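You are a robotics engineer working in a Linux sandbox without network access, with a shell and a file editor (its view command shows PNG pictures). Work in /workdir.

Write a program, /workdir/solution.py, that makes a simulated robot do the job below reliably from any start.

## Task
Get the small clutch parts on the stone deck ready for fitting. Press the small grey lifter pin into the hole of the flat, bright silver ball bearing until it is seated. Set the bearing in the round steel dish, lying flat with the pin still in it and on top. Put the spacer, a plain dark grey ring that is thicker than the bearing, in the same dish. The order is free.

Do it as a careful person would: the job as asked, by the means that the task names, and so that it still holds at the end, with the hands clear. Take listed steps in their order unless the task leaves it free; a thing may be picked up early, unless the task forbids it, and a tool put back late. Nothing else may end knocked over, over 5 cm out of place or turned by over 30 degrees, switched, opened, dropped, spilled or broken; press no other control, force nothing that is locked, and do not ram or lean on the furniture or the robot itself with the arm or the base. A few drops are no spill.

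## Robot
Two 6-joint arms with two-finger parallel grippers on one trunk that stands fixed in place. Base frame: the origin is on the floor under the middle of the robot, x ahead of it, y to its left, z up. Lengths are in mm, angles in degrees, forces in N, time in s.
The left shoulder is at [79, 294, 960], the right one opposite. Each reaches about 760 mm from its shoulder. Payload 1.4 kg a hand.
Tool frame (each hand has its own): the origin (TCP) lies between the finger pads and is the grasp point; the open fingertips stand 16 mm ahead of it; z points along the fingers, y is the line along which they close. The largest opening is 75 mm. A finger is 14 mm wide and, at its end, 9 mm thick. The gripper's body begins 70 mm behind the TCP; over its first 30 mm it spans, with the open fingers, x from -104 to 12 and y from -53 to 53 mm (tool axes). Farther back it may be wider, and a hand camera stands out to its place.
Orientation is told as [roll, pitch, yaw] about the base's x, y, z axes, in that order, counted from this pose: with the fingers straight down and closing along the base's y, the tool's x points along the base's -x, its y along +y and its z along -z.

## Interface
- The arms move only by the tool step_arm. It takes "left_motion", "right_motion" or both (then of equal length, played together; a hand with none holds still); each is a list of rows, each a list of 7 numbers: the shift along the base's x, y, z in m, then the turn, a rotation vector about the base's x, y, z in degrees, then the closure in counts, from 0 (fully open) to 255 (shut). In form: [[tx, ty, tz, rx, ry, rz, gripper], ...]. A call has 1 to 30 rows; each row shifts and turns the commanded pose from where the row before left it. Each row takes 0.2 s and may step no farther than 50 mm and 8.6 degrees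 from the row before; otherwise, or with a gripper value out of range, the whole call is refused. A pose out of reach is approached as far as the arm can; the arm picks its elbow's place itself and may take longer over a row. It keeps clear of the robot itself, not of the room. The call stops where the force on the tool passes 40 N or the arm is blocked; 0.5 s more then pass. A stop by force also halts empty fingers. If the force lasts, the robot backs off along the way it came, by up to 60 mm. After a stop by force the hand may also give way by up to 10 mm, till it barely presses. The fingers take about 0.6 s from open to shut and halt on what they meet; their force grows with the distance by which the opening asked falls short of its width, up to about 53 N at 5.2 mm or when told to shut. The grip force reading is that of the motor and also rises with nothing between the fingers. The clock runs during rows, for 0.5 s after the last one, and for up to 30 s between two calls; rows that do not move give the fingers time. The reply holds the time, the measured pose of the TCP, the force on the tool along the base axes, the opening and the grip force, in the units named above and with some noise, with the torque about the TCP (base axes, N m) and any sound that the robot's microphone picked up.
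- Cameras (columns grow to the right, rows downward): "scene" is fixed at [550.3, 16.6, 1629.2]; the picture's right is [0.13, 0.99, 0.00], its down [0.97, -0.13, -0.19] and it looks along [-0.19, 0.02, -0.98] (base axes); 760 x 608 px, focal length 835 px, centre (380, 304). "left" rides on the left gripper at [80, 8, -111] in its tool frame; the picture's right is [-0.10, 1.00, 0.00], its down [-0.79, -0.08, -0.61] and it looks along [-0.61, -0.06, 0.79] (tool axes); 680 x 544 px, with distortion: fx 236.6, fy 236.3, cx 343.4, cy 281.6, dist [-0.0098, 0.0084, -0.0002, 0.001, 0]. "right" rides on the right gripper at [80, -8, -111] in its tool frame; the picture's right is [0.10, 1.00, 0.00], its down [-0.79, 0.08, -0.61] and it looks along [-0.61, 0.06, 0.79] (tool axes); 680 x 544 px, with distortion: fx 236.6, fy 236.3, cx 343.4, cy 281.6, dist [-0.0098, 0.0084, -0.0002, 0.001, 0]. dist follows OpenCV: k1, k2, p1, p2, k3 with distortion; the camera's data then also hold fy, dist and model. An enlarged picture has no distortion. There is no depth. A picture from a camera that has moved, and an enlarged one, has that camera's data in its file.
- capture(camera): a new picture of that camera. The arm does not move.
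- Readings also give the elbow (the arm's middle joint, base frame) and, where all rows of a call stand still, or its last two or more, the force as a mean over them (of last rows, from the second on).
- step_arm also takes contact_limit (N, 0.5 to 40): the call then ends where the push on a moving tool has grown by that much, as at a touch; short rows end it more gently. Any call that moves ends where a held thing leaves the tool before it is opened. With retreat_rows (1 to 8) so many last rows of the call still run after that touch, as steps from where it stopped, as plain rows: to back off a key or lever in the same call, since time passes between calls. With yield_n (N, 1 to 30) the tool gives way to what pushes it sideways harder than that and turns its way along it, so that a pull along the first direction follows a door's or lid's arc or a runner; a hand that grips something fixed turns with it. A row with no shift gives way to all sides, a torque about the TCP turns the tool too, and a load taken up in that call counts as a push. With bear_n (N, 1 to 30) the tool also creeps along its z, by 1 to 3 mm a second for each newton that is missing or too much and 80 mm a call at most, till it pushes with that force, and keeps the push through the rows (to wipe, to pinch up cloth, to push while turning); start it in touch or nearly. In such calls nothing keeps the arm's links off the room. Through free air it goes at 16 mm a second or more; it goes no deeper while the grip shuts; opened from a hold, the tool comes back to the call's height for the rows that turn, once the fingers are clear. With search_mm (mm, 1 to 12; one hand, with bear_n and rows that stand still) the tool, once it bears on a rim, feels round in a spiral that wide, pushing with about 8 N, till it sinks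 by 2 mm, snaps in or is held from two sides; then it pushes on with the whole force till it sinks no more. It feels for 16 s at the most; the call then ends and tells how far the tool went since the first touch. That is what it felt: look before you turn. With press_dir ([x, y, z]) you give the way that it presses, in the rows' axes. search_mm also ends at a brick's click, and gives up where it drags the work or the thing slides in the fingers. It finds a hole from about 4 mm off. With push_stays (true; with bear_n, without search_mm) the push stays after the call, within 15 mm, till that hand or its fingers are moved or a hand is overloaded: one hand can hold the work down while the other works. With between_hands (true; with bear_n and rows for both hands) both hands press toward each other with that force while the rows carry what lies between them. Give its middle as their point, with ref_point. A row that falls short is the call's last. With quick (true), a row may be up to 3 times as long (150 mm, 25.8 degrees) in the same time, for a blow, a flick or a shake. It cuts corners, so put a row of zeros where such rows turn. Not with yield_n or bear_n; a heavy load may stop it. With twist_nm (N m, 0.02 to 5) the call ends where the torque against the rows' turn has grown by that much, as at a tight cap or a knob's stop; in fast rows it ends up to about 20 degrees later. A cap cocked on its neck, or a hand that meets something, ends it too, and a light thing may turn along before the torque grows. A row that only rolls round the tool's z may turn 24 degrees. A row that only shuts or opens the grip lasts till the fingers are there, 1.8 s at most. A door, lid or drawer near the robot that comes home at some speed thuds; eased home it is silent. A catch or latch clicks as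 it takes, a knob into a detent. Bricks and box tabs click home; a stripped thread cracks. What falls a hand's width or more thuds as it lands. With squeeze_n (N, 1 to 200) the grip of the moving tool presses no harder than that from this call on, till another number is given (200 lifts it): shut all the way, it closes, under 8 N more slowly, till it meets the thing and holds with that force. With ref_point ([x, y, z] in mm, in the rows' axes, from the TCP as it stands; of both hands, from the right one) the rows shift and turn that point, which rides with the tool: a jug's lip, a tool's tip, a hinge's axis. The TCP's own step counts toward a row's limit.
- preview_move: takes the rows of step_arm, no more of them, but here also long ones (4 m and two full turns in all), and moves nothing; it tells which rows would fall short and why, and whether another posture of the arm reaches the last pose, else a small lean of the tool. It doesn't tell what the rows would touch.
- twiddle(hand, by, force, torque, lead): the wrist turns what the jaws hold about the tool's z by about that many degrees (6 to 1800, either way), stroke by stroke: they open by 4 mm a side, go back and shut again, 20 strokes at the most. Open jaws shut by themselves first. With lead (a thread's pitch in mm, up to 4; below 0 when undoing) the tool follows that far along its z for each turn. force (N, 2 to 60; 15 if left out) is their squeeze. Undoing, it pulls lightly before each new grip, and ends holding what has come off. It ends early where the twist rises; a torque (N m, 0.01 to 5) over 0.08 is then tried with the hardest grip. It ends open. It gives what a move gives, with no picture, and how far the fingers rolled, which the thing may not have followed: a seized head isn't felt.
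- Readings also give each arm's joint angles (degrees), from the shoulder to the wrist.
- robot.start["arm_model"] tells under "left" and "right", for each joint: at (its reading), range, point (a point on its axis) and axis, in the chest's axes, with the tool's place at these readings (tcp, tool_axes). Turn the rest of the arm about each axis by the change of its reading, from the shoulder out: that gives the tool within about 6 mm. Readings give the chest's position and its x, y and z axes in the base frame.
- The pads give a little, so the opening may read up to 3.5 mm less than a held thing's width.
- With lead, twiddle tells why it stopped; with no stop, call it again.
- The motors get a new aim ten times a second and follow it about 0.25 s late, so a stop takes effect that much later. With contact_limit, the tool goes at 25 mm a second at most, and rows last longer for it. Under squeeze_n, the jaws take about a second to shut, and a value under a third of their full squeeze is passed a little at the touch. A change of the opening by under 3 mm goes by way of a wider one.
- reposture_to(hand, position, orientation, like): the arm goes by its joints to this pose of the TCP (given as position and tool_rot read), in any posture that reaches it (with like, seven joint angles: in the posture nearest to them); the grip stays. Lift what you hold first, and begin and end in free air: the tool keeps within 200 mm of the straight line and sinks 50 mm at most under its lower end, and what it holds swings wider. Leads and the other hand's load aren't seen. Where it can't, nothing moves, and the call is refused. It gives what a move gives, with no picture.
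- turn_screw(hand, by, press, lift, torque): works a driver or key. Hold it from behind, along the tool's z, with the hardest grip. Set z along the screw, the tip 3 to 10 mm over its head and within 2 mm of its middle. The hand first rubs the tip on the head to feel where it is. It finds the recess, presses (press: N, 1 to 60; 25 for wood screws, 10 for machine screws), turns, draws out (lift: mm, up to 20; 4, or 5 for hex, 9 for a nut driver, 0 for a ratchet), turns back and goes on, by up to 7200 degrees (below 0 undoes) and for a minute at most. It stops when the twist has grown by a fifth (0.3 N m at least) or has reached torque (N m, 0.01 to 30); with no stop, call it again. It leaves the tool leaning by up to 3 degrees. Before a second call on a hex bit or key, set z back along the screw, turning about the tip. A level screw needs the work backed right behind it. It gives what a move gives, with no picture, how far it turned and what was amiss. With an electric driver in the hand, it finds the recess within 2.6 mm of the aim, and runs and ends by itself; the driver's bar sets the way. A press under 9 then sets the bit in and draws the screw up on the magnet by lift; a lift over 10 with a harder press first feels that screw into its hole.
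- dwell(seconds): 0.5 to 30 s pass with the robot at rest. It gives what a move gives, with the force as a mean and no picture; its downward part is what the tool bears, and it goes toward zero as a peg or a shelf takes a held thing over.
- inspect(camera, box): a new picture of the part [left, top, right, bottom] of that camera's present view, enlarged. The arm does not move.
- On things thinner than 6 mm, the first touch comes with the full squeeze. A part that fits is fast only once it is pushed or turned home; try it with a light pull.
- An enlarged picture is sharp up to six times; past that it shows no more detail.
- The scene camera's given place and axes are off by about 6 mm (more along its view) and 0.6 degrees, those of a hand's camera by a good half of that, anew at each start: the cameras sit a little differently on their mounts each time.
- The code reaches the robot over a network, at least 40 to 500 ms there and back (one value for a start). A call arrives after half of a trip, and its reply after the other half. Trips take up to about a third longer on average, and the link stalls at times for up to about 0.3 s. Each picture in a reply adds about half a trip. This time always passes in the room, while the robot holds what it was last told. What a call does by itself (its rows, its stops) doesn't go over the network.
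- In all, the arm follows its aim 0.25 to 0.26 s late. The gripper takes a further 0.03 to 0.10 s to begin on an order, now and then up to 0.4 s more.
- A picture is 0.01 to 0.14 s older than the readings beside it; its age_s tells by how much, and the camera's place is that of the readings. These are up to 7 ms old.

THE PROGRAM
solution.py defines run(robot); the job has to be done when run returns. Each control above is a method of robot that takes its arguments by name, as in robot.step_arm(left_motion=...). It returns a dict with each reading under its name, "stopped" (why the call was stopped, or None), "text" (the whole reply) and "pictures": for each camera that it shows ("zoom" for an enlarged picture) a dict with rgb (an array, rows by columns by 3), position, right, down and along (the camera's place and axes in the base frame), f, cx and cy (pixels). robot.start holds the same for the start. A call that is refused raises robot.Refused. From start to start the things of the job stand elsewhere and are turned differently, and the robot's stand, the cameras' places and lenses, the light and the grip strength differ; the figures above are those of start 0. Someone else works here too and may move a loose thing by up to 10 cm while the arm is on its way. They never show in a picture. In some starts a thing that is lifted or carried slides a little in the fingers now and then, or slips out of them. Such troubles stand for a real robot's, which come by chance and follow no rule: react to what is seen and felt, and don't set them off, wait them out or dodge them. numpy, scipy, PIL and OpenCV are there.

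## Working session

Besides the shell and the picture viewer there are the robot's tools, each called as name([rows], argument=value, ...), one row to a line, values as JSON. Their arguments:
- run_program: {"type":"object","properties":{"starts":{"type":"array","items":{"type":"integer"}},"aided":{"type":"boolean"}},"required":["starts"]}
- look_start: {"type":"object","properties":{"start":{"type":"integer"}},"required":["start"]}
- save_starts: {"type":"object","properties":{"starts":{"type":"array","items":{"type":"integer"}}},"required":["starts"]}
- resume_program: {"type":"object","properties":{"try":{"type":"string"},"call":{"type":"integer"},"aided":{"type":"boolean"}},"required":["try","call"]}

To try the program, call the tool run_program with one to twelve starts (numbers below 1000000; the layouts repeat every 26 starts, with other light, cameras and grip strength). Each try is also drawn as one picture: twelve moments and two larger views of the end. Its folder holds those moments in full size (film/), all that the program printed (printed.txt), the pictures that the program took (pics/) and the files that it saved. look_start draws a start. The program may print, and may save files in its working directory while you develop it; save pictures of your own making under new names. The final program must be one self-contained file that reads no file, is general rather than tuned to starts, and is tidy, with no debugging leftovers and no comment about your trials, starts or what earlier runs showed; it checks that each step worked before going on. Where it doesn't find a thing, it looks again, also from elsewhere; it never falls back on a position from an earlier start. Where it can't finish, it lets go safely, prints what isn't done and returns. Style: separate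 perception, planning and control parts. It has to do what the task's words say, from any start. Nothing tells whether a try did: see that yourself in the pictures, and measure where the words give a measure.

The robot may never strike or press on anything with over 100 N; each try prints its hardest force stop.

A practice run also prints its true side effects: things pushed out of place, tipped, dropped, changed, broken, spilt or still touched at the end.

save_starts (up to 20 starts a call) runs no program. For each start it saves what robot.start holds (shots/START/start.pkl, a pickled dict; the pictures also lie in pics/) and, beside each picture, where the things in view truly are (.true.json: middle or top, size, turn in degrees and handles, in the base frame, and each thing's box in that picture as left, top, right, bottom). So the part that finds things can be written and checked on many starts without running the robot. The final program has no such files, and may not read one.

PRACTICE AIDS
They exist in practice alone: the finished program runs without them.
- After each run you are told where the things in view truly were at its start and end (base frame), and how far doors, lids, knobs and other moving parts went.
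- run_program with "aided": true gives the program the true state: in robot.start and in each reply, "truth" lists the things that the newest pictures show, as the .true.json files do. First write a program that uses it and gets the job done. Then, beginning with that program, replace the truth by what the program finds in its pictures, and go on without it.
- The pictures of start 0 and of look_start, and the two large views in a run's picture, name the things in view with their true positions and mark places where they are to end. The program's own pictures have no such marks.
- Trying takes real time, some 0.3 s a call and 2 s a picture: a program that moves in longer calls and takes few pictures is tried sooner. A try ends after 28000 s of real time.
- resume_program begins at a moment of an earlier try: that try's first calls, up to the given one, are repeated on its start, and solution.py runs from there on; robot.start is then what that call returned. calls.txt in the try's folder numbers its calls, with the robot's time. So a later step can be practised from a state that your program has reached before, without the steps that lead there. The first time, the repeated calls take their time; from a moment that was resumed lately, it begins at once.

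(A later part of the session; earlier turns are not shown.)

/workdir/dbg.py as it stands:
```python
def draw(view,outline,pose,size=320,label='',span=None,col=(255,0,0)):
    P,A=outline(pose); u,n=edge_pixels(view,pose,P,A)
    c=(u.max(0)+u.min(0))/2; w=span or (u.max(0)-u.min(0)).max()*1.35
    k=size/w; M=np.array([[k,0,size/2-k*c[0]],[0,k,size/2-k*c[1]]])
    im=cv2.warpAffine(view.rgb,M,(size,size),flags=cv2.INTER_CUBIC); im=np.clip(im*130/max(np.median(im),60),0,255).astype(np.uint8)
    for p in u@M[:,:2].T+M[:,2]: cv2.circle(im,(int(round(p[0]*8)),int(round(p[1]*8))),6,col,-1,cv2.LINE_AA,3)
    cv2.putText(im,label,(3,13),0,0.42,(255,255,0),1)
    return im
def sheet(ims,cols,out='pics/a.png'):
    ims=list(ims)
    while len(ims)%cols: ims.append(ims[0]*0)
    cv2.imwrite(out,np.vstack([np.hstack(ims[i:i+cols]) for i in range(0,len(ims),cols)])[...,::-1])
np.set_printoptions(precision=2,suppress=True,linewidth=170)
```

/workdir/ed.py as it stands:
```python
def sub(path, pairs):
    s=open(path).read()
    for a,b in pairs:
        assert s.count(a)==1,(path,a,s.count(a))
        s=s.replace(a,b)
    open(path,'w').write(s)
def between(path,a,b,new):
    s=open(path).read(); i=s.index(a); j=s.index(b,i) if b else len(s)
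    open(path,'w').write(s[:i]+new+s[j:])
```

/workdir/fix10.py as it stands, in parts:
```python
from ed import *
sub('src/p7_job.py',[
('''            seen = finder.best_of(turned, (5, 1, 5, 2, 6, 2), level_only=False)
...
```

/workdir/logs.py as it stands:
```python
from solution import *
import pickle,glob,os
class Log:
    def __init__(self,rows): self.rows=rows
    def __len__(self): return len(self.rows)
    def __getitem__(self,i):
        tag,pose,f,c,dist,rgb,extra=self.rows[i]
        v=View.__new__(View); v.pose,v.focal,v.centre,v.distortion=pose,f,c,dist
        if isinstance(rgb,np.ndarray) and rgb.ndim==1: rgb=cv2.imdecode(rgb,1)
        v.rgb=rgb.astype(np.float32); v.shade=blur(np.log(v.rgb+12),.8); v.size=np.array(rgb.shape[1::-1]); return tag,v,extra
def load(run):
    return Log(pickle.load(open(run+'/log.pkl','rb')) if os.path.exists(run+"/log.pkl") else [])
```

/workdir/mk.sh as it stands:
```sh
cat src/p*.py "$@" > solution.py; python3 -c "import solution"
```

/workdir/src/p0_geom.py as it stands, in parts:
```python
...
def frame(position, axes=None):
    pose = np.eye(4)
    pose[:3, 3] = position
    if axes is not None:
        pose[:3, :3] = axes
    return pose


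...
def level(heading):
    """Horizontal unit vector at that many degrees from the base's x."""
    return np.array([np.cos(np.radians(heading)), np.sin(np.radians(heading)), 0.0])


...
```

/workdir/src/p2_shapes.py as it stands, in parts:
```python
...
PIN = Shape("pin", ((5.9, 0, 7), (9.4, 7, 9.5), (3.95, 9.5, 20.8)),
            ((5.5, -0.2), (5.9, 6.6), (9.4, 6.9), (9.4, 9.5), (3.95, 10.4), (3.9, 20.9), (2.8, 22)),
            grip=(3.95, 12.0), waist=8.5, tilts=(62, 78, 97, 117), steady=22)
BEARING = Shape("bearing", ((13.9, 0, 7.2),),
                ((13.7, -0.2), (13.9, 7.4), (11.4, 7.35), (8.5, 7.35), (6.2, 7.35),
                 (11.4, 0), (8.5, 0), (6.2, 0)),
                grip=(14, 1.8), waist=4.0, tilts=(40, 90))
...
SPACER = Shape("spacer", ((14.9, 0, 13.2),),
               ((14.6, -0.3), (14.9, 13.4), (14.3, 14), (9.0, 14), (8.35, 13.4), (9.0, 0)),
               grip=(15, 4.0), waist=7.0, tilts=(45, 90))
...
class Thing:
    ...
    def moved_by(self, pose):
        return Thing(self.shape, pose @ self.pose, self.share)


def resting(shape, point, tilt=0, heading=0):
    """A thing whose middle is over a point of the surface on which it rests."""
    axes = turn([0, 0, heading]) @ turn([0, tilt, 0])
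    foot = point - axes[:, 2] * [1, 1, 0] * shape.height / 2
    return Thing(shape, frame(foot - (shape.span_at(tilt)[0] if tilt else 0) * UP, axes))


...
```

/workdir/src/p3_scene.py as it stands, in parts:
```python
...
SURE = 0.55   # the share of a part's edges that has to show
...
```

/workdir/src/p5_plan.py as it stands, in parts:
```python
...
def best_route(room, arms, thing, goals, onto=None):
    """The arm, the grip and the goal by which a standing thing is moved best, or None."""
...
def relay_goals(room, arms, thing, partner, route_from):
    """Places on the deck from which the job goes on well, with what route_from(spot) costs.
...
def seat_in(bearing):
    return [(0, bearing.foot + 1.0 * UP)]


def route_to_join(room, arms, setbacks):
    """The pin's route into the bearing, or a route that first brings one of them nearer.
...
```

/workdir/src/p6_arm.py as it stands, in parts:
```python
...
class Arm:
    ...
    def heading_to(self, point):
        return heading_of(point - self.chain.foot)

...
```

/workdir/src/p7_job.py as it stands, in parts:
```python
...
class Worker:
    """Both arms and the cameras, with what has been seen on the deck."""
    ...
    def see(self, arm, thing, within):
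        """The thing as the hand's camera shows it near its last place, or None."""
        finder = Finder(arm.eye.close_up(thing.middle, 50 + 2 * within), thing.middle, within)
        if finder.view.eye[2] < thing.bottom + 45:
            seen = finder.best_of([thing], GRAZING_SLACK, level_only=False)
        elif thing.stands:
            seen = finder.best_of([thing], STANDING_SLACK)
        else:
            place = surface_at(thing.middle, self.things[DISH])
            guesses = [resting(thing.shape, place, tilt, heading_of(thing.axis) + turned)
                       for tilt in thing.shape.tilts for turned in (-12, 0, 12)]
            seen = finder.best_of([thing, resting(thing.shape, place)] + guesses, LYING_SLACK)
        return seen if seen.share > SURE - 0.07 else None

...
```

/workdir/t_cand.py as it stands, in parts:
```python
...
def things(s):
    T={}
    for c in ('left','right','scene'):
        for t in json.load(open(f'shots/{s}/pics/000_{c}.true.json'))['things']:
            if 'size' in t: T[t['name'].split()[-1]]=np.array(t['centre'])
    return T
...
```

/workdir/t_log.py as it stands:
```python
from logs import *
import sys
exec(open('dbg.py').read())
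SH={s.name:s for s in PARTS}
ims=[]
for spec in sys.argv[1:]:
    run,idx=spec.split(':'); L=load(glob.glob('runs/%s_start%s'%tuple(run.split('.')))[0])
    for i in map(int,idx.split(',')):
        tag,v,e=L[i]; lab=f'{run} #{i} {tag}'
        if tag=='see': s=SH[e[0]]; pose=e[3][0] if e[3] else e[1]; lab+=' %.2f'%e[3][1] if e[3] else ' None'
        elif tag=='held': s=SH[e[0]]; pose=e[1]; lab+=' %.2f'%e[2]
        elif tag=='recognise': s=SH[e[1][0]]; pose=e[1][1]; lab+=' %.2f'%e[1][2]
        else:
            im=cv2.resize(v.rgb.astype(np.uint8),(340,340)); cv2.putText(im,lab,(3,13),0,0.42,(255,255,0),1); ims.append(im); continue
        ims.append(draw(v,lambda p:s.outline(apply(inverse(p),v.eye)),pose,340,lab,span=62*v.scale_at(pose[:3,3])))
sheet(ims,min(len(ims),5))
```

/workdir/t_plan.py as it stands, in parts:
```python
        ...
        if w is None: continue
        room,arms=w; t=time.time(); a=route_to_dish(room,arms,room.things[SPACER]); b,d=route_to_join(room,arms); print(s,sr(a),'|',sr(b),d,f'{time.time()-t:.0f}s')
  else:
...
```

```bash
cd /workdir && for s in 22 25; do echo == $s; cat runs/027_start$s/trace.txt | grep -v "miss \[\|fix \[\|open_to\| s0\.[012][0-9]>\| s-0\|<pin\|<bearing \[\|find_dish" | cut -c1-200; done
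```

```text
== 22
   0.0 survey 
  15.5    calibrate_mount left -> True 
  32.5    calibrate_mount right -> True 
  39.8    recognise [605.4 -56.3 720. ] -> <spacer [606.7 -54.5 719.8] t0 s0.92> #2
  39.8 take R(c76 right <spacer [606.7 -54.5 719.8] t0 s0.92> [c0 [606.7 -54.5 719.8] h24 l50] [c0 [531.  77. 734.] h39 lNone])
  54.3    see right <spacer [606.7 -54.5 719.8] t0 s0.92> 10 -> <spacer [608.  -53.8 719.3] t0 s0.97> #3
  60.5       held spacer d [ 0.1  0.   0.3  0.  -0.  -0. ] lean 179.9 s0.88
  60.5    see right <spacer [608.  -53.8 719.3] t0 s0.97> 5 -> <spacer [608.1 -53.7 719.6] t0 s0.88> #5
  63.7       held spacer d [-1.   1.1 -0.3 -0.   0.  -0. ] lean 179.9 s0.93
  63.7    see right <spacer [608.1 -53.7 719.6] t0 s0.88> 5 -> <spacer [607.1 -52.7 719.3] t0 s0.93> #7
  66.5       shut right gap 28.2 moved [2.4 1.7 2. ] corner z 5.9
  66.5       held spacer d [ 2.6  0.1  0.6  0.2  1.9 -0.2] lean 52.0 s0.83
opts 684 False
  66.5 put_down right [c10 [ 510. -280.  720.] h78 l-28]
  83.9    lower [c10 [ 510. -280.  720.] h78 l-28]
  83.9       held spacer d [-0.9  0.2  0.1  0.1 -0.2 -0.1] lean 51.8 s0.84
truth [(' bearing', [487.0, -196.0, 724.0]), ('rts dish', [495.0, 68.0, 741.0]), ('cer ring', [491.0, -288.0, 733.0]), ('fter pin', [540.0, -180.0, 731.0])]
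 102.4 survey 
 102.4    recognise [ 509.  -274.8  720. ] -> <spacer [ 508.  -277.5  720. ] t0 s0.32> #11
 102.4    recognise [ 509.  -274.8  720. ] -> <spacer [ 508.6 -266.5  734.9] t90 s0.71> #19
 102.4 take R(c8 right <spacer [ 508.6 -266.5  734.9] t90 s0.71> [c0 [ 508.6 -266.5  734.9] h-106 l-32] [c8 [ 510. -270.  720.] h4 l50])
 123.9    see right <spacer [ 508.6 -266.5  734.9] t90 s0.71> 10 -> <spacer [ 511.2 -268.1  735. ] t90 s0.61> #20
 129.4    see right <spacer [ 511.2 -268.1  735. ] t90 s0.61> 5 -> None #21
Trouble the spacer is not where it was
truth [(' bearing', [487.0, -196.0, 724.0]), ('rts dish', [495.0, 68.0, 741.0]), ('cer ring', [491.0, -288.0, 733.0]), ('fter pin', [540.0, -180.0, 731.0])]
 141.2 survey 
 141.2    recognise [ 509.  -274.8  720. ] -> <spacer [ 508.1 -277.5  720. ] t0 s0.32> #23
 141.2    recognise [ 509.  -274.8  720. ] -> <spacer [ 508.6 -266.5  734.9] t90 s0.72> #31
 141.2 take R(c8 right <spacer [ 508.6 -266.5  734.9] t90 s0.72> [c0 [ 508.6 -266.5  734.9] h-106 l-32] [c8 [ 500. -280.  720.] h3 l50])
 164.2    see right <spacer [ 508.6 -266.5  734.9] t90 s0.72> 10 -> <spacer [ 510.2 -267.7  735.2] t90 s0.71> #32
 169.4    see right <spacer [ 510.2 -267.7  735.2] t90 s0.71> 5 -> <spacer [ 510.8 -267.6  733.6] t89 s0.57> #33
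 177.9    see right <spacer [ 510.8 -267.6  733.6] t89 s0.57> 5 -> <spacer [ 510.7 -267.8  734.9] t90 s0.75> #34
 180.8       shut right gap 28.7 moved [-1.   0.2  0.1] corner z 6.6
 180.8       held spacer d [-0.7  0.   0.8 -0.   0.   0. ] lean 57.8 s0.85
 180.8 set_aside right
 180.8 put_down right [c8 [ 500. -280.  720.] h3 l50]
 195.2       fix None z 46 front 447
 195.2    lower [c8 [ 500. -280.  720.] h3 l50]
 195.2       held spacer d [-2.   0.6  3.2  0.1 -0.2 -0.1] lean 57.5 s0.94
truth [(' bearing', [487.0, -196.0, 724.0]), ('rts dish', [495.0, 68.0, 741.0]), ('cer ring', [482.0, -295.0, 727.0]), ('fter pin', [540.0, -180.0, 731.0])]
 211.9 survey 
 211.9    recognise [ 499.1 -279.8  720. ] -> <spacer [ 498.5 -281.   720. ] t0 s0.78> #41
 211.9 take R(c-0 right <spacer [ 498.5 -281.   720. ] t0 s0.78> [c0 [ 498.5 -281.   720. ] h2 l22] [c-0 [495.   56.2 734. ] h39 lNone])
 227.6    see right <spacer [ 498.5 -281.   720. ] t0 s0.78> 10 -> <spacer [ 499.5 -280.7  718.7] t0 s0.71> #42
 232.6    see right <spacer [ 499.5 -280.7  718.7] t0 s0.71> 5 -> <spacer [ 499.9 -280.6  718.7] t0 s0.70> #43
 236.2    see right <spacer [ 499.9 -280.6  718.7] t0 s0.70> 5 -> <spacer [ 500.1 -280.7  718.8] t0 s0.72> #44
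 239.1       shut right gap 28.6 moved [-0.7 -0.1 -1.4] corner z 1.9
 239.1       held spacer d [-1.4 -0.1 -0.9 -0.  -0.4  0. ] lean 21.6 s0.73
 239.1 deliver right
 248.5    lower [c-0 [495.   56.2 734. ] h39 lNone]
 248.5       held spacer d [-0.3 -0.   0.9  0.1 -0.3 -0. ] lean 21.3 s0.62
 248.5       held spacer d [-0.3  0.  -0.  -0.  -1.7  0. ] lean 20.0 s0.70
truth [(' bearing', [487.0, -196.0, 724.0]), ('rts dish', [495.0, 68.0, 741.0]), ('cer ring', [481.0, 46.0, 741.0]), ('fter pin', [540.0, -180.0, 731.0])]
 270.0 survey 
 270.0    recognise [490.8  56.7 734. ] -> <spacer [493.5  56.4 733.9] t0 s0.60> #48
 270.0    recognise [487.9  56.7 734. ] -> <spacer [493.5  56.4 733.9] t0 s0.60> #51
Done spacer tilt 0.044356636239814846
pictures 76 real 254
== 25
   0.0 survey 
  16.7    calibrate_mount left -> True 
  34.5    calibrate_mount right -> True 
  42.1    recognise [523.8 -81.  720. ] -> <spacer [521.6 -83.3 720. ] t0 s0.78> #1
  42.1 take R(c76 left <spacer [521.6 -83.3 720. ] t0 s0.78> [c0 [521.6 -83.3 720. ] h-40 l50] [c0 [578. 154. 734.] h-16 lNone])
  58.3    see left <spacer [521.6 -83.3 720. ] t0 s0.78> 10 -> <spacer [522.1 -83.7 719.7] t0 s0.88> #5
  62.5    see left <spacer [522.1 -83.7 719.7] t0 s0.88> 5 -> <spacer [522.2 -83.9 719.7] t0 s0.83> #6
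  65.6       held spacer d [-0.5 -0.2 -0.1  0.1 -0.  -0. ] lean 179.9 s0.90
  65.6    see left <spacer [522.2 -83.9 719.7] t0 s0.83> 5 -> <spacer [521.7 -84.  719.6] t0 s0.90> #8
  68.5       shut left gap 28.2 moved [ 1.1 -1.   0.3] corner z 3.8
  68.5       held spacer d [ 1.   0.1 -0.4  0.   0.4 -0. ] lean 50.2 s0.88
opts 404 False
  68.5 put_down left [c20 [450. 220. 720.] h-112 l-36]
  88.9    lower [c20 [450. 220. 720.] h-112 l-36]
  88.9       held spacer d [-1.1 -0.4  0.5  0.1  0.3 -0.1] lean 50.5 s0.80
truth [(' bearing', [449.0, -13.0, 724.0]), ('rts dish', [544.0, 155.0, 741.0]), ('cer ring', [438.0, 221.0, 733.0]), ('fter pin', [490.0, -180.0, 731.0])]
 108.4 survey 
 108.4    recognise [445.1 220.6 720. ] -> <spacer [451.5 227.  734.9] t91 s0.57> #22
 108.4 take R(c7 left <spacer [451.5 227.  734.9] t91 s0.57> [c0 [451.5 227.  734.9] h74 l-32] [c7 [450. 220. 720.] h-12 l50])
 131.3    see left <spacer [451.5 227.  734.9] t91 s0.57> 10 -> None #23
Trouble the spacer is not where it was
truth [(' bearing', [449.0, -13.0, 724.0]), ('rts dish', [544.0, 155.0, 741.0]), ('cer ring', [438.0, 221.0, 733.0]), ('fter pin', [490.0, -180.0, 731.0])]
 140.4 survey 
 140.4    recognise [445.1 220.6 720. ] -> <spacer [447.7 214.  734.9] t88 s0.54> #35
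 250.4    recognise [449.6 219.3 720. ] -> <spacer [446.3 214.8 734.5] t88 s0.72> #99
 250.4 take R(c6 left <spacer [446.3 214.8 734.5] t88 s0.72> [c0 [446.3 214.8 734.5] h74 l-32] [c6 [450. 220. 720.] h-12 l50])
 277.1    see left <spacer [446.3 214.8 734.5] t88 s0.72> 10 -> <spacer [446.6 214.2 734.8] t88 s0.50> #100
 282.5    see left <spacer [446.6 214.2 734.8] t88 s0.50> 5 -> <spacer [446.5 213.9 734.1] t89 s0.55> #101
 286.7    see left <spacer [446.5 213.9 734.1] t89 s0.55> 5 -> <spacer [447.6 213.9 733.3] t90 s0.69> #102
 289.6       shut left gap 28.7 moved [ 1.6 -0.  -0.2] corner z 6.4
 289.6       held spacer d [-0.1 -0.6  0.5 -0.2 -0.   0.2] lean 57.3 s0.76
 289.6 set_aside left
 289.6 put_down left [c7 [450. 220. 720.] h-12 l50]
 302.7    lower [c7 [450. 220. 720.] h-12 l50]
 302.7       held spacer d [ 0.4  0.   0.5 -0.2  0.4  0.2] lean 57.7 s0.84
truth [(' bearing', [449.0, -13.0, 724.0]), ('rts dish', [544.0, 155.0, 741.0]), ('cer ring', [440.0, 220.0, 727.0]), ('fter pin', [490.0, -180.0, 731.0])]
 317.5 survey 
 317.5    recognise [454.1 219.6 720. ] -> <spacer [450.7 220.2 720. ] t0 s0.69> #106
 317.5 take R(c0 left <spacer [450.7 220.2 720. ] t0 s0.69> [c0 [450.7 220.2 720. ] h-12 l22] [c0 [578. 154. 734.] h-16 lNone])
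 334.3    see left <spacer [450.7 220.2 720. ] t0 s0.69> 10 -> <spacer [450.8 220.  719.7] t0 s0.72> #116
 339.1    see left <spacer [450.8 220.  719.7] t0 s0.72> 5 -> <spacer [450.9 220.  719.8] t0 s0.72> #117
 344.5    see left <spacer [450.9 220.  719.8] t0 s0.72> 5 -> <spacer [451.1 219.7 720.5] t0 s0.72> #118
 347.4       shut left gap 28.7 moved [ 0.8 -0.4  0.2] corner z 3.3
 347.4       held spacer d [ 0.2  0.   0.2  0.  -0.1 -0. ] lean 21.7 s0.73
 347.4 deliver left
 350.8     !! left stopped in row 11 (left hand): the held thing left the tool; the commanded pose is now the measured one
Trouble the left arm was stopped: stopped in row 11 (left hand): the held thing left the tool; the commanded pose is now the measured one
truth [(' bearing', [449.0, -13.0, 724.0]), ('rts dish', [544.0, 155.0, 741.0]), ('cer ring', [426.0, 171.0, 727.0]), ('fter pin', [490.0, -180.0, 731.0])]
 359.0 survey 
 359.0    recognise [439.2 168.9 720. ] -> <spacer [436.7 171.2 720. ] t0 s0.67> #122
 359.0 take R(c0 left <spacer [436.7 171.2 720. ] t0 s0.67> [c0 [436.7 171.2 720. ] h-19 l22] [c0 [578. 154. 734.] h-16 lNone])
 373.1    see left <spacer [436.7 171.2 720. ] t0 s0.67> 10 -> <spacer [436.8 171.2 719.8] t0 s0.64> #125
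 379.8    see left <spacer [436.8 171.2 719.8] t0 s0.64> 5 -> <spacer [436.8 171.2 719.8] t0 s0.70> #126
 389.1    see left <spacer [436.8 171.2 719.8] t0 s0.70> 5 -> <spacer [436.9 171.5 719.7] t0 s0.71> #127
 391.9       shut left gap 28.0 moved [0. 0. 0.] corner z 3.9
 391.9       held spacer d [-0.3  0.   0.4  0.1 -0.2 -0. ] lean 21.8 s0.63
 391.9       held spacer d [-0.3  0.   0.4  0.1 -0.2 -0. ] lean 21.7 s0.64
 391.9 deliver left
 398.8    lower [c0 [578. 154. 734.] h-16 lNone]
 398.8       held spacer d [-0.5 -0.   0.6 -0.1 -0.4  0. ] lean 21.4 s0.57
 398.8       held spacer d [-1.4 -0.1  1.8 -0.2 -0.9  0.1] lean 20.9 s0.64
truth [(' bearing', [449.0, -13.0, 724.0]), ('rts dish', [544.0, 155.0, 741.0]), ('cer ring', [567.0, 154.0, 741.0]), ('fter pin', [490.0, -180.0, 731.0])]
 417.7 survey 
 417.7    recognise [575.4 150.8 734. ] -> <spacer [576.2 154.1 734. ] t0 s0.73> #132
Done spacer tilt 0.0035471397606684643
pictures 142 real 410
```

```bash
cd /workdir && export OMP_NUM_THREADS=1; sh mk.sh; python3 t_log.py 027.22:20,21,34,42,48 027.25:22,23,100,116,5
```

```text
(no output)
```

View /workdir/pics/a.png

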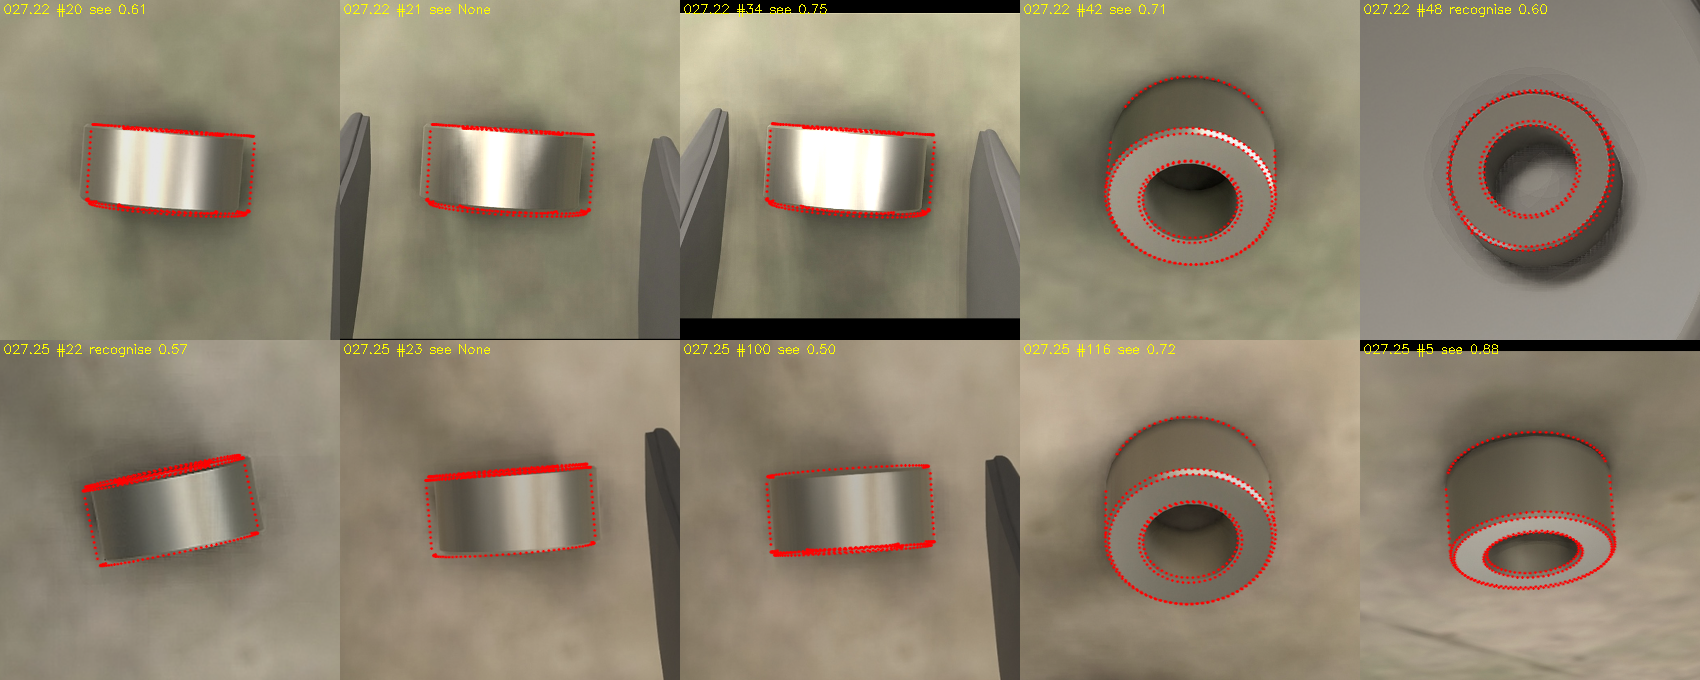

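```bash
cd /workdir && export OMP_NUM_THREADS=1 OPENBLAS_NUM_THREADS=1; python3 - <<'EOF'
from ed import *
sub('src/p7_job.py',[('''        return seen if seen.share > SURE - 0.07 else None''','''        return seen if seen.share > SURE - (0.07 if thing.stands else 0.17) else None''')])
sub('t_plan.py',[('route_to_join(room,arms)','route_to_join(room,arms,0)')])
EOF
sh mk.sh; python3 t_plan.py a
```

```text
0 c8 l spac pick(c0 l30 sw0) put(c0 [537. 173. 734.] sw0 lNone) | c0 r pin pick(c0 l22 sw0) put(c0 [ 450. -116.  721.] sw0 lNone) True 1s
1 c79 l spac pick(c19 l46 sw0) put(c0 [586. 185. 734.] sw0 lNone) | c8 r pin pick(c0 l30 sw0) put(c0 [531.  27. 721.] sw0 lNone) True 2s
2 c60 r spac pick(c0 l42 sw0) put(c16 [535. 115. 734.] sw0 lNone) | c2 r pin pick(c2 l22 sw0) put(c0 [ 535. -185.  721.] sw0 lNone) True 1s
3 c4 l spac pick(c0 l26 sw0) put(c0 [602. 235. 734.] sw0 lNone) | c4 r pin pick(c0 l26 sw0) put(c0 [569. -59. 721.] sw0 lNone) True 0s
4 c353 r spac pick(c253 l56 sw0) put(c0 [587.  33. 734.] sw0 lNone) | c2 r pin pick(c2 l22 sw0) put(c0 [ 525. -140.  721.] sw0 lNone) True 2s
5 c105 r spac pick(c12 l38 sw0) put(c65 [540.  40. 720.] sw0 lNone) | c2 r pin pick(c2 l22 sw0) put(c0 [494. -36. 721.] sw0 lNone) True 2s
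6 c76 l spac pick(c0 l50 sw0) put(c0 [589. 234. 734.] sw0 lNone) | c0 r pin pick(c0 l22 sw0) put(c0 [ 462. -102.  721.] sw0 lNone) True 1s
7 c47 l spac pick(c3 l42 sw0) put(c0 [521. 254. 734.] sw0 lNone) | c0 r pin pick(c0 l22 sw0) put(c0 [442.  28. 721.] sw0 lNone) True 1s
8 c121 l spac pick(c77 l42 sw0) put(c0 [581. 100. 734.] sw0 lNone) | c12 r pin pick(c0 l34 sw0) put(c0 [592. -14. 721.] sw0 lNone) True 3s
9 c35 r spac pick(c7 l38 sw0) put(c0 [504. 111. 734.] sw0 lNone) | c6 r pin pick(c0 l22 sw0) put(c6 [ 572. -138.  721.] sw15 lNone) True 1s
10 c12 l spac pick(c0 l34 sw0) put(c0 [603. 126. 734.] sw0 lNone) | c0 r pin pick(c0 l22 sw0) put(c0 [ 503. -184.  721.] sw0 lNone) True 1s
11 c57 r spac pick(c29 l38 sw-30) put(c0 [468. 126. 734.] sw0 lNone) | c41 r pin pick(c23 l34 sw-50) put(c6 [ 435. -148.  721.] sw-15 lNone) True 2s
12 c135 l spac pick(c107 l38 sw0) put(c0 [516. 230. 734.] sw0 lNone) | c0 r pin pick(c0 l22 sw0) put(c0 [476. -14. 721.] sw0 lNone) True 1s
13 c39 l spac pick(c11 l38 sw0) put(c0 [572. 232. 734.] sw0 lNone) | c21 r pin pick(c0 l34 sw0) put(c9 [555.  53. 721.] sw0 lNone) True 1s
14 c69 r spac pick(c0 l26 sw0) put(c65 [480. -20. 720.] sw0 lNone) | c32 r pin pick(c0 l38 sw0) put(c4 [566.  58. 721.] sw0 lNone) True 3s
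15 c0 l spac pick(c0 l22 sw0) put(c0 [479. 291. 734.] sw0 lNone) | c0 r pin pick(c0 l22 sw0) put(c0 [ 430. -168.  721.] sw0 lNone) True 0s
16 c8 r spac pick(c0 l30 sw0) put(c0 [477. 122. 734.] sw0 lNone) | c0 r pin pick(c0 l22 sw0) put(c0 [ 445. -149.  721.] sw0 lNone) True 1s
17 c83 l spac pick(c7 l50 sw0) put(c0 [595. 175. 734.] sw0 lNone) | c0 r pin pick(c0 l22 sw0) put(c0 [483. -28. 721.] sw0 lNone) True 3s
18 c8 l spac pick(c0 l30 sw0) put(c0 [554. 220. 734.] sw0 lNone) | c0 r pin pick(c0 l22 sw0) put(c0 [ 503. -148.  721.] sw0 lNone) True 0s
19 c79 r spac pick(c20 l42 sw-50) put(c15 [524. 126. 734.] sw0 lNone) | c0 r pin pick(c0 l22 sw0) put(c0 [ 391. -141.  721.] sw0 lNone) True 3s
20 c126 r spac pick(c0 l50 sw0) put(c50 [603.  99. 734.] sw0 lNone) | c51 r pin pick(c0 l42 sw0) put(c7 [ 677. -136.  721.] sw0 lNone) True 11s
22 c8 r spac pick(c0 l30 sw0) put(c-0 [500.  43. 734.] sw0 lNone) | c0 r pin pick(c0 l22 sw0) put(c0 [ 504. -200.  721.] sw0 lNone) True 0s
23 c52 l spac pick(c8 l42 sw15) put(c0 [625.  96. 734.] sw0 lNone) | c6 r pin pick(c6 l22 sw15) put(c0 [541. -46. 721.] sw0 lNone) True 2s
```

```bash
cd /workdir && cat > exp10.py <<'EOF'


_job=_run
def _run(robot):
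    G=globals(); state={}
    placed=G['is_placed']
    G['is_placed']=lambda t,d: t is not None and t.shape is SPACER or placed(t,d)
    rj=G['route_to_join']
    def join(room,arms,n):
        state['n']=state.get('n',0)+1
        if state['n']>2: return rj(room,arms,n)
        pin,bearing=room.things[PIN],room.things[BEARING]
        if state['n']==1:
            return best_route(room,arms,bearing,relay_goals(room,arms,bearing,pin,lambda spot:best_route(room,arms,pin,seat_in(resting(BEARING,spot)),onto=BEARING))),False
        return best_route(room,arms,pin,relay_goals(room,arms,pin,bearing,lambda spot:best_route(room,arms,resting(PIN,spot),seat_in(bearing),onto=BEARING))),False
    G['route_to_join']=join
    fp=Worker.fit_pin
    def fit(w,arm):
        b=w.things[BEARING]; h=arm.heading_to(b.foot)
        w.things[BEARING]=b.moved_by(frame(45*level(h+110)))
        fp(w,arm)
    Worker.fit_pin=fit
    _job(robot)
EOF
sh mk.sh debug.py exp10.py
```

```text
(no output)
```

run_program(starts=[20,8,13,11], aided=true)

```text
start 20: the program ran to its end; ended at 287 s after 160 calls; force stops 0; side effects: none; picture: runs/028_start20/film.png
truly, at the start (base frame, mm): clutch release bearing middle [684.0, -135.0, 724.0], turned -33.0 degrees; steel parts dish middle [631.0, 112.0, 741.0], turned 170.0 degrees; spacer ring middle [643.0, -4.0, 727.0], turned 165.0 degrees; clutch lifter pin middle [590.0, -180.0, 731.0], turned -90.0 degrees
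truly, at the end (base frame, mm): clutch release bearing middle [611.0, 125.0, 738.0], turned 28.0 degrees; steel parts dish middle [631.0, 112.0, 741.0], turned 170.0 degrees; spacer ring middle [643.0, -4.0, 727.0], turned 165.0 degrees; clutch lifter pin middle [611.0, 125.0, 746.0], turned -54.0 degrees
Trouble: the bearing is not where it was.
Done: the bearing with its pin, and the spacer, are in the dish.
pictures 72 real 279

start 8: the program ran to its end; ended at 333 s after 181 calls; force stops 0; side effects: none; picture: runs/028_start8/film.png
truly, at the start (base frame, mm): clutch release bearing middle [581.0, -16.0, 724.0], turned -149.0 degrees; steel parts dish middle [546.0, 98.0, 741.0], turned -89.0 degrees; spacer ring middle [654.0, 27.0, 727.0], turned 156.0 degrees; clutch lifter pin middle [590.0, -180.0, 731.0], turned -90.0 degrees
truly, at the end (base frame, mm): clutch release bearing middle [597.0, 166.0, 738.0], turned -127.0 degrees; steel parts dish middle [618.0, 153.0, 741.0], turned -90.0 degrees; spacer ring middle [654.0, 27.0, 727.0], turned 156.0 degrees; clutch lifter pin middle [597.0, 166.0, 746.0], turned -49.0 degrees
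Done: the bearing with its pin, and the spacer, are in the dish.
pictures 78 real 288

start 13: the program ran to its end; ended at 453 s after 245 calls; force stops 0; side effects: none; picture: runs/028_start13/film.png
truly, at the start (base frame, mm): clutch release bearing middle [562.0, 54.0, 724.0], turned 126.0 degrees; steel parts dish middle [555.0, 233.0, 741.0], turned -10.0 degrees; spacer ring middle [603.0, -24.0, 727.0], turned -39.0 degrees; clutch lifter pin middle [590.0, -80.0, 731.0], turned -90.0 degrees
truly, at the end (base frame, mm): clutch release bearing middle [627.0, 122.0, 724.0], turned 110.0 degrees; steel parts dish middle [555.0, 233.0, 741.0], turned -10.0 degrees; spacer ring middle [603.0, -24.0, 727.0], turned -39.0 degrees; rag middle [540.0, -639.0, 727.0]; clutch lifter pin middle [505.0, -32.0, 731.0], turned -80.0 degrees
Trouble: the bearing is not where it was.
Trouble: the pin cannot be brought over the bearing in this grip.
Trouble: the pin cannot be brought over the bearing in this grip.
Trouble: the pin cannot be brought over the bearing in this grip.
Trouble: the pin cannot be brought over the bearing in this grip.
Trouble: the pin cannot be brought over the bearing in this grip.
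Not done: the pin has not snapped into the bearing; the bearing is not seen lying flat in the dish with the pin on top.
pictures 106 real 360

start 11: the program ran to its end; ended at 313 s after 169 calls; force stops 0; side effects: none; picture: runs/028_start11/film.png
truly, at the start (base frame, mm): clutch release bearing middle [434.0, -138.0, 724.0], turned 147.0 degrees; steel parts dish middle [488.0, 148.0, 741.0], turned -95.0 degrees; spacer ring middle [578.0, -191.0, 727.0], turned 174.0 degrees; clutch lifter pin middle [490.0, -180.0, 731.0], turned -90.0 degrees
truly, at the end (base frame, mm): clutch release bearing middle [515.0, 148.0, 738.0], turned -178.0 degrees; steel parts dish middle [488.0, 148.0, 741.0], turned -95.0 degrees; spacer ring middle [578.0, -191.0, 727.0], turned 174.0 degrees; clutch lifter pin middle [515.0, 148.0, 746.0], turned -44.0 degrees; low stool middle [714.0, -425.0, 800.0], turned -90.0 degrees
Done: the bearing with its pin, and the spacer, are in the dish.
pictures 79 real 280
```

```bash
cd /workdir && for s in 13 ; do echo == $s; cat runs/028_start$s/trace.txt | grep -v "miss \[\|fix \[\|open_to\| s0\.[012][0-9]>\| s-0\|find_dish" | cut -c1-200 | head -90; done; grep -h "find_again\|shut\|work_in" runs/028_start{20,8,11}/trace.txt
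```

```text
== 13
   0.0 survey 
  17.3    calibrate_mount left -> True 
  35.9    calibrate_mount right -> True 
  44.0    recognise [565.  55. 720.] -> <bearing [564.2  57.3 719.9] t0 s0.89> #0
  44.0    recognise [608.7 -17.5 720. ] -> <spacer [605.5 -19.7 719.8] t0 s0.89> #1
  44.0    recognise [594.8 -77.1 720. ] -> <pin [593.2 -75.3 720. ] t0 s0.69> #2
  44.0 take R(c69 left <bearing [564.2  57.3 719.9] t0 s0.89> [c0 [564.2  57.3 719.9] h-26 l26] [c65 [530.  30. 720.] h-30 lNone])
  59.2    see left <bearing [564.2  57.3 719.9] t0 s0.89> 10 -> <bearing [564.8  57.  719.3] t0 s0.98> #3
  64.4    see left <bearing [564.8  57.  719.3] t0 s0.98> 5 -> None #4
Trouble: the bearing is not where it was.
  64.4 survey 
  74.4    recognise [629.6 124.6 720. ] -> <bearing [627.5 125.9 719.9] t0 s0.85> #5
  74.4    recognise [594.8 -77.1 720. ] -> <pin [593.2 -75.3 720. ] t0 s0.69> #6
  74.4    recognise [608.7 -17.5 720. ] -> <spacer [605.5 -19.7 719.8] t0 s0.89> #7
  74.4 take R(c78 right <pin [593.2 -75.3 720. ] t0 s0.69> [c0 [593.2 -75.3 720. ] h23 l26] [c74 [520. -40. 720.] h29 lNone])
  92.5    see right <pin [593.2 -75.3 720. ] t0 s0.69> 10 -> <pin [593.4 -75.2 719.9] t0 s0.90> #8
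  99.6    see right <pin [593.4 -75.2 719.9] t0 s0.90> 5 -> <pin [593.6 -75.  719.7] t0 s0.88> #9
 109.2    see right <pin [593.6 -75.  719.7] t0 s0.88> 5 -> <pin [593.9 -74.6 719.7] t0 s0.94> #10
 112.3       shut right gap 6.5 moved [0.1 0.1 0.3] corner z 10.8
 112.3       held pin d [-0.4 -0.2  0.4  0.1 -1.6 -0. ] lean 24.3 s0.80
 112.3 put_down right [c74 [520. -40. 720.] h29 lNone]
 117.1    lower [c74 [520. -40. 720.] h29 lNone]
 117.1       held pin d [-0.2 -0.   0.4  0.1 -0.1 -0. ] lean 24.2 s0.88
 130.2 survey 
 136.4    recognise [628.6 123.6 720. ] -> <bearing [627.5 125.8 719.9] t0 s0.88> #13
 136.4    recognise [520.3 -42.3 720. ] -> <pin [519.5 -40.3 720. ] t0 s0.68> #14
 136.4    recognise [608.7 -17.5 720. ] -> <spacer [605.5 -19.7 719.8] t0 s0.89> #15
 136.4 take R(c12 left <pin [519.5 -40.3 720. ] t0 s0.68> [c0 [519.5 -40.3 720. ] h-37 l34] [c0 [627.5 125.8 720.9] h-17 lNone])
 152.8    see left <pin [519.5 -40.3 720. ] t0 s0.68> 10 -> <pin [519.9 -40.5 719.8] t0 s0.86> #16
 158.0    see left <pin [519.9 -40.5 719.8] t0 s0.86> 5 -> <pin [520.3 -40.8 719.5] t0 s0.85> #17
 167.6    see left <pin [520.3 -40.8 719.5] t0 s0.85> 5 -> <pin [520.5 -41.6 719.2] t0 s0.81> #18
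 170.8       shut left gap 6.6 moved [-0.4  0.2  0.1] corner z 11.4
 170.8       held pin d [-1.   0.  -0.2 -0.   0.7  0. ] lean 35.1 s0.73
 170.8 fit_pin left
Trouble: the pin cannot be brought over the bearing in this grip.
 170.8 set_aside left
 170.8 put_down left [c0 [520. -40. 720.] h-36 lNone]
 175.2    lower [c0 [520. -40. 720.] h-36 lNone]
 175.2       held pin d [ 0.2  0.1 -0.1 -0.3 -0.4  0.2] lean 34.7 s0.73
 188.2 survey 
 195.2    recognise [629.6 124.6 720. ] -> <bearing [627.5 125.9 719.9] t0 s0.85> #21
 195.2    recognise [521.3 -41.3 720. ] -> <pin [519.8 -39.8 720. ] t0 s0.71> #22
 195.2    recognise [608.7 -20.4 720. ] -> <spacer [605.5 -19.8 719.8] t0 s0.90> #23
 195.2 take R(c24 left <pin [519.8 -39.8 720. ] t0 s0.71> [c0 [519.8 -39.8 720. ] h-36 l34] [c0 [627.5 125.9 720.9] h-17 lNone])
 211.5    see left <pin [519.8 -39.8 720. ] t0 s0.71> 10 -> <pin [520.2 -40.  719.8] t0 s0.86> #24
 216.6    see left <pin [520.2 -40.  719.8] t0 s0.86> 5 -> <pin [520.7 -40.4 719.5] t0 s0.86> #25
 220.7    see left <pin [520.7 -40.4 719.5] t0 s0.86> 5 -> <pin [521.8 -40.8 719.2] t0 s0.85> #26
 229.3    see left <pin [521.8 -40.8 719.2] t0 s0.85> 5 -> <pin [522.5 -41.4 719.4] t0 s0.85> #27
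 232.4       shut left gap 6.5 moved [ 2.  -1.5  3.4] corner z 13.6
 232.4       held pin d [ 1.7 -0.3  1.3  0.5 -2.7 -0.3] lean 31.1 s0.80
 232.4 fit_pin left
Trouble: the pin cannot be brought over the bearing in this grip.
 232.4 set_aside left
 232.4 put_down left [c0 [520. -40. 720.] h-36 lNone]
 236.9    lower [c0 [520. -40. 720.] h-36 lNone]
 236.9       held pin d [ 0.4 -0.  -0.4  0.1  0.4 -0.1] lean 31.5 s0.80
 249.6 survey 
 256.6    recognise [628.6 123.6 720. ] -> <bearing [627.5 125.8 719.9] t0 s0.84> #30
 256.6    recognise [517.3 -39.3 720. ] -> <pin [516.1 -37.1 720. ] t0 s0.67> #31
 256.6    recognise [608.7 -17.5 720. ] -> <spacer [605.5 -19.7 719.8] t0 s0.90> #32
 256.6 take R(c36 left <pin [516.1 -37.1 720. ] t0 s0.67> [c0 [516.1 -37.1 720. ] h-36 l34] [c0 [627.5 125.8 720.9] h-17 lNone])
 276.8    see left <pin [516.1 -37.1 720. ] t0 s0.67> 10 -> <pin [516.5 -37.2 719.9] t0 s0.85> #33
 282.3    see left <pin [516.5 -37.2 719.9] t0 s0.85> 5 -> <pin [516.9 -37.5 719.5] t0 s0.82> #34
 286.4    see left <pin [516.9 -37.5 719.5] t0 s0.82> 5 -> <pin [518.5 -37.2 719. ] t0 s0.84> #35
 294.9    see left <pin [518.5 -37.2 719. ] t0 s0.84> 5 -> <pin [518.5 -38.5 718.9] t0 s0.88> #36
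 298.0       shut left gap 6.4 moved [-0.  -0.2 -0.1] corner z 11.0
 298.0       held pin d [-0.1 -0.  -0.5 -0.  -0.3  0. ] lean 33.6 s0.79
 298.0 fit_pin left
Trouble: the pin cannot be brought over the bearing in this grip.
 298.0 set_aside left
 298.0 put_down left [c0 [510. -30. 720.] h-36 lNone]
 302.4    lower [c0 [510. -30. 720.] h-36 lNone]
 302.4       held pin d [ 1.6  0.   0.5  0.   0.5 -0. ] lean 34.1 s0.87
 315.3 survey 
 322.3    recognise [628.6 123.6 720. ] -> <bearing [627.5 125.8 719.9] t0 s0.87> #39
 322.3    recognise [512.4 -31.4 720. ] -> <pin [509.8 -30.7 720. ] t0 s0.64> #40
 322.3    recognise [609.7 -18.5 720. ] -> <spacer [605.5 -19.7 719.8] t0 s0.89> #41
 322.3 take R(c48 left <pin [509.8 -30.7 720. ] t0 s0.64> [c0 [509.8 -30.7 720. ] h-36 l34] [c0 [627.5 125.8 720.9] h-17 lNone])
 343.2    see left <pin [509.8 -30.7 720. ] t0 s0.64> 10 -> <pin [510.5 -31.  719.9] t0 s0.87> #48
 348.6    see left <pin [510.5 -31.  719.9] t0 s0.87> 5 -> <pin [510.9 -31.4 719.6] t0 s0.85> #49
 358.9    see left <pin [510.9 -31.4 719.6] t0 s0.85> 5 -> <pin [512.2 -32.7 719.3] t0 s0.87> #50
 361.9       shut left gap 6.2 moved [-0.9  0.2 -0.7] corner z 11.8
 361.9       held pin d [-1.1  0.1 -0.3  0.1 -1.9 -0. ] lean 32.1 s0.76
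 361.9 fit_pin left
Trouble: the pin cannot be brought over the bearing in this grip.
 361.9 set_aside left
 361.9 put_down left [c0 [510. -30. 720.] h-36 lNone]
 366.4    lower [c0 [510. -30. 720.] h-36 lNone]
 366.4       held pin d [-0.  -0.1 -0.2 -0.3  1.7  0.2] lean 33.8 s0.75
 379.7 survey 
 103.9       shut right gap 6.6 moved [-0.1  0.   0.8] corner z 12.2
 149.4       shut right gap 6.8 moved [-0.5 -0.2 -0.8] corner z 12.2
 153.7 find_again right bearing
 184.9    work_in right -18.7 -> True off [-5.6 -4.2  2.8]
 256.6       shut left gap 6.0 moved [-0.3 -0.4 -0.5] corner z 13.6
  71.5       shut right gap 25.0 moved [1.9 0.5 0.7] corner z 2.8
 126.5       shut right gap 6.5 moved [-0.2 -0.6 -1.3] corner z 11.4
 184.7       shut right gap 6.4 moved [ 0.3 -0.3  0.2] corner z 11.6
 191.0 find_again right bearing
 223.9    work_in right 26.9 -> True off [-5.   0.3  4.7]
 296.5       shut left gap 6.1 moved [0.2 0.3 0. ] corner z 13.5
  77.2       shut right gap 26.5 moved [ 0.4 -0.2 -0.2] corner z 1.7
 127.8       shut right gap 6.1 moved [-0.4 -0.5 -0.8] corner z 11.7
 178.6       shut right gap 6.0 moved [-0.5 -0.1 -0.4] corner z 11.7
 183.8 find_again right bearing
 216.3    work_in right 24.2 -> True off [-5.6  0.8  4.2]
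 275.6       shut left gap 6.4 moved [ 0.  -0.4  0.5] corner z 13.5
```

```bash
cd /workdir && sh mk.sh debug.py
```

```text
(no output)
```

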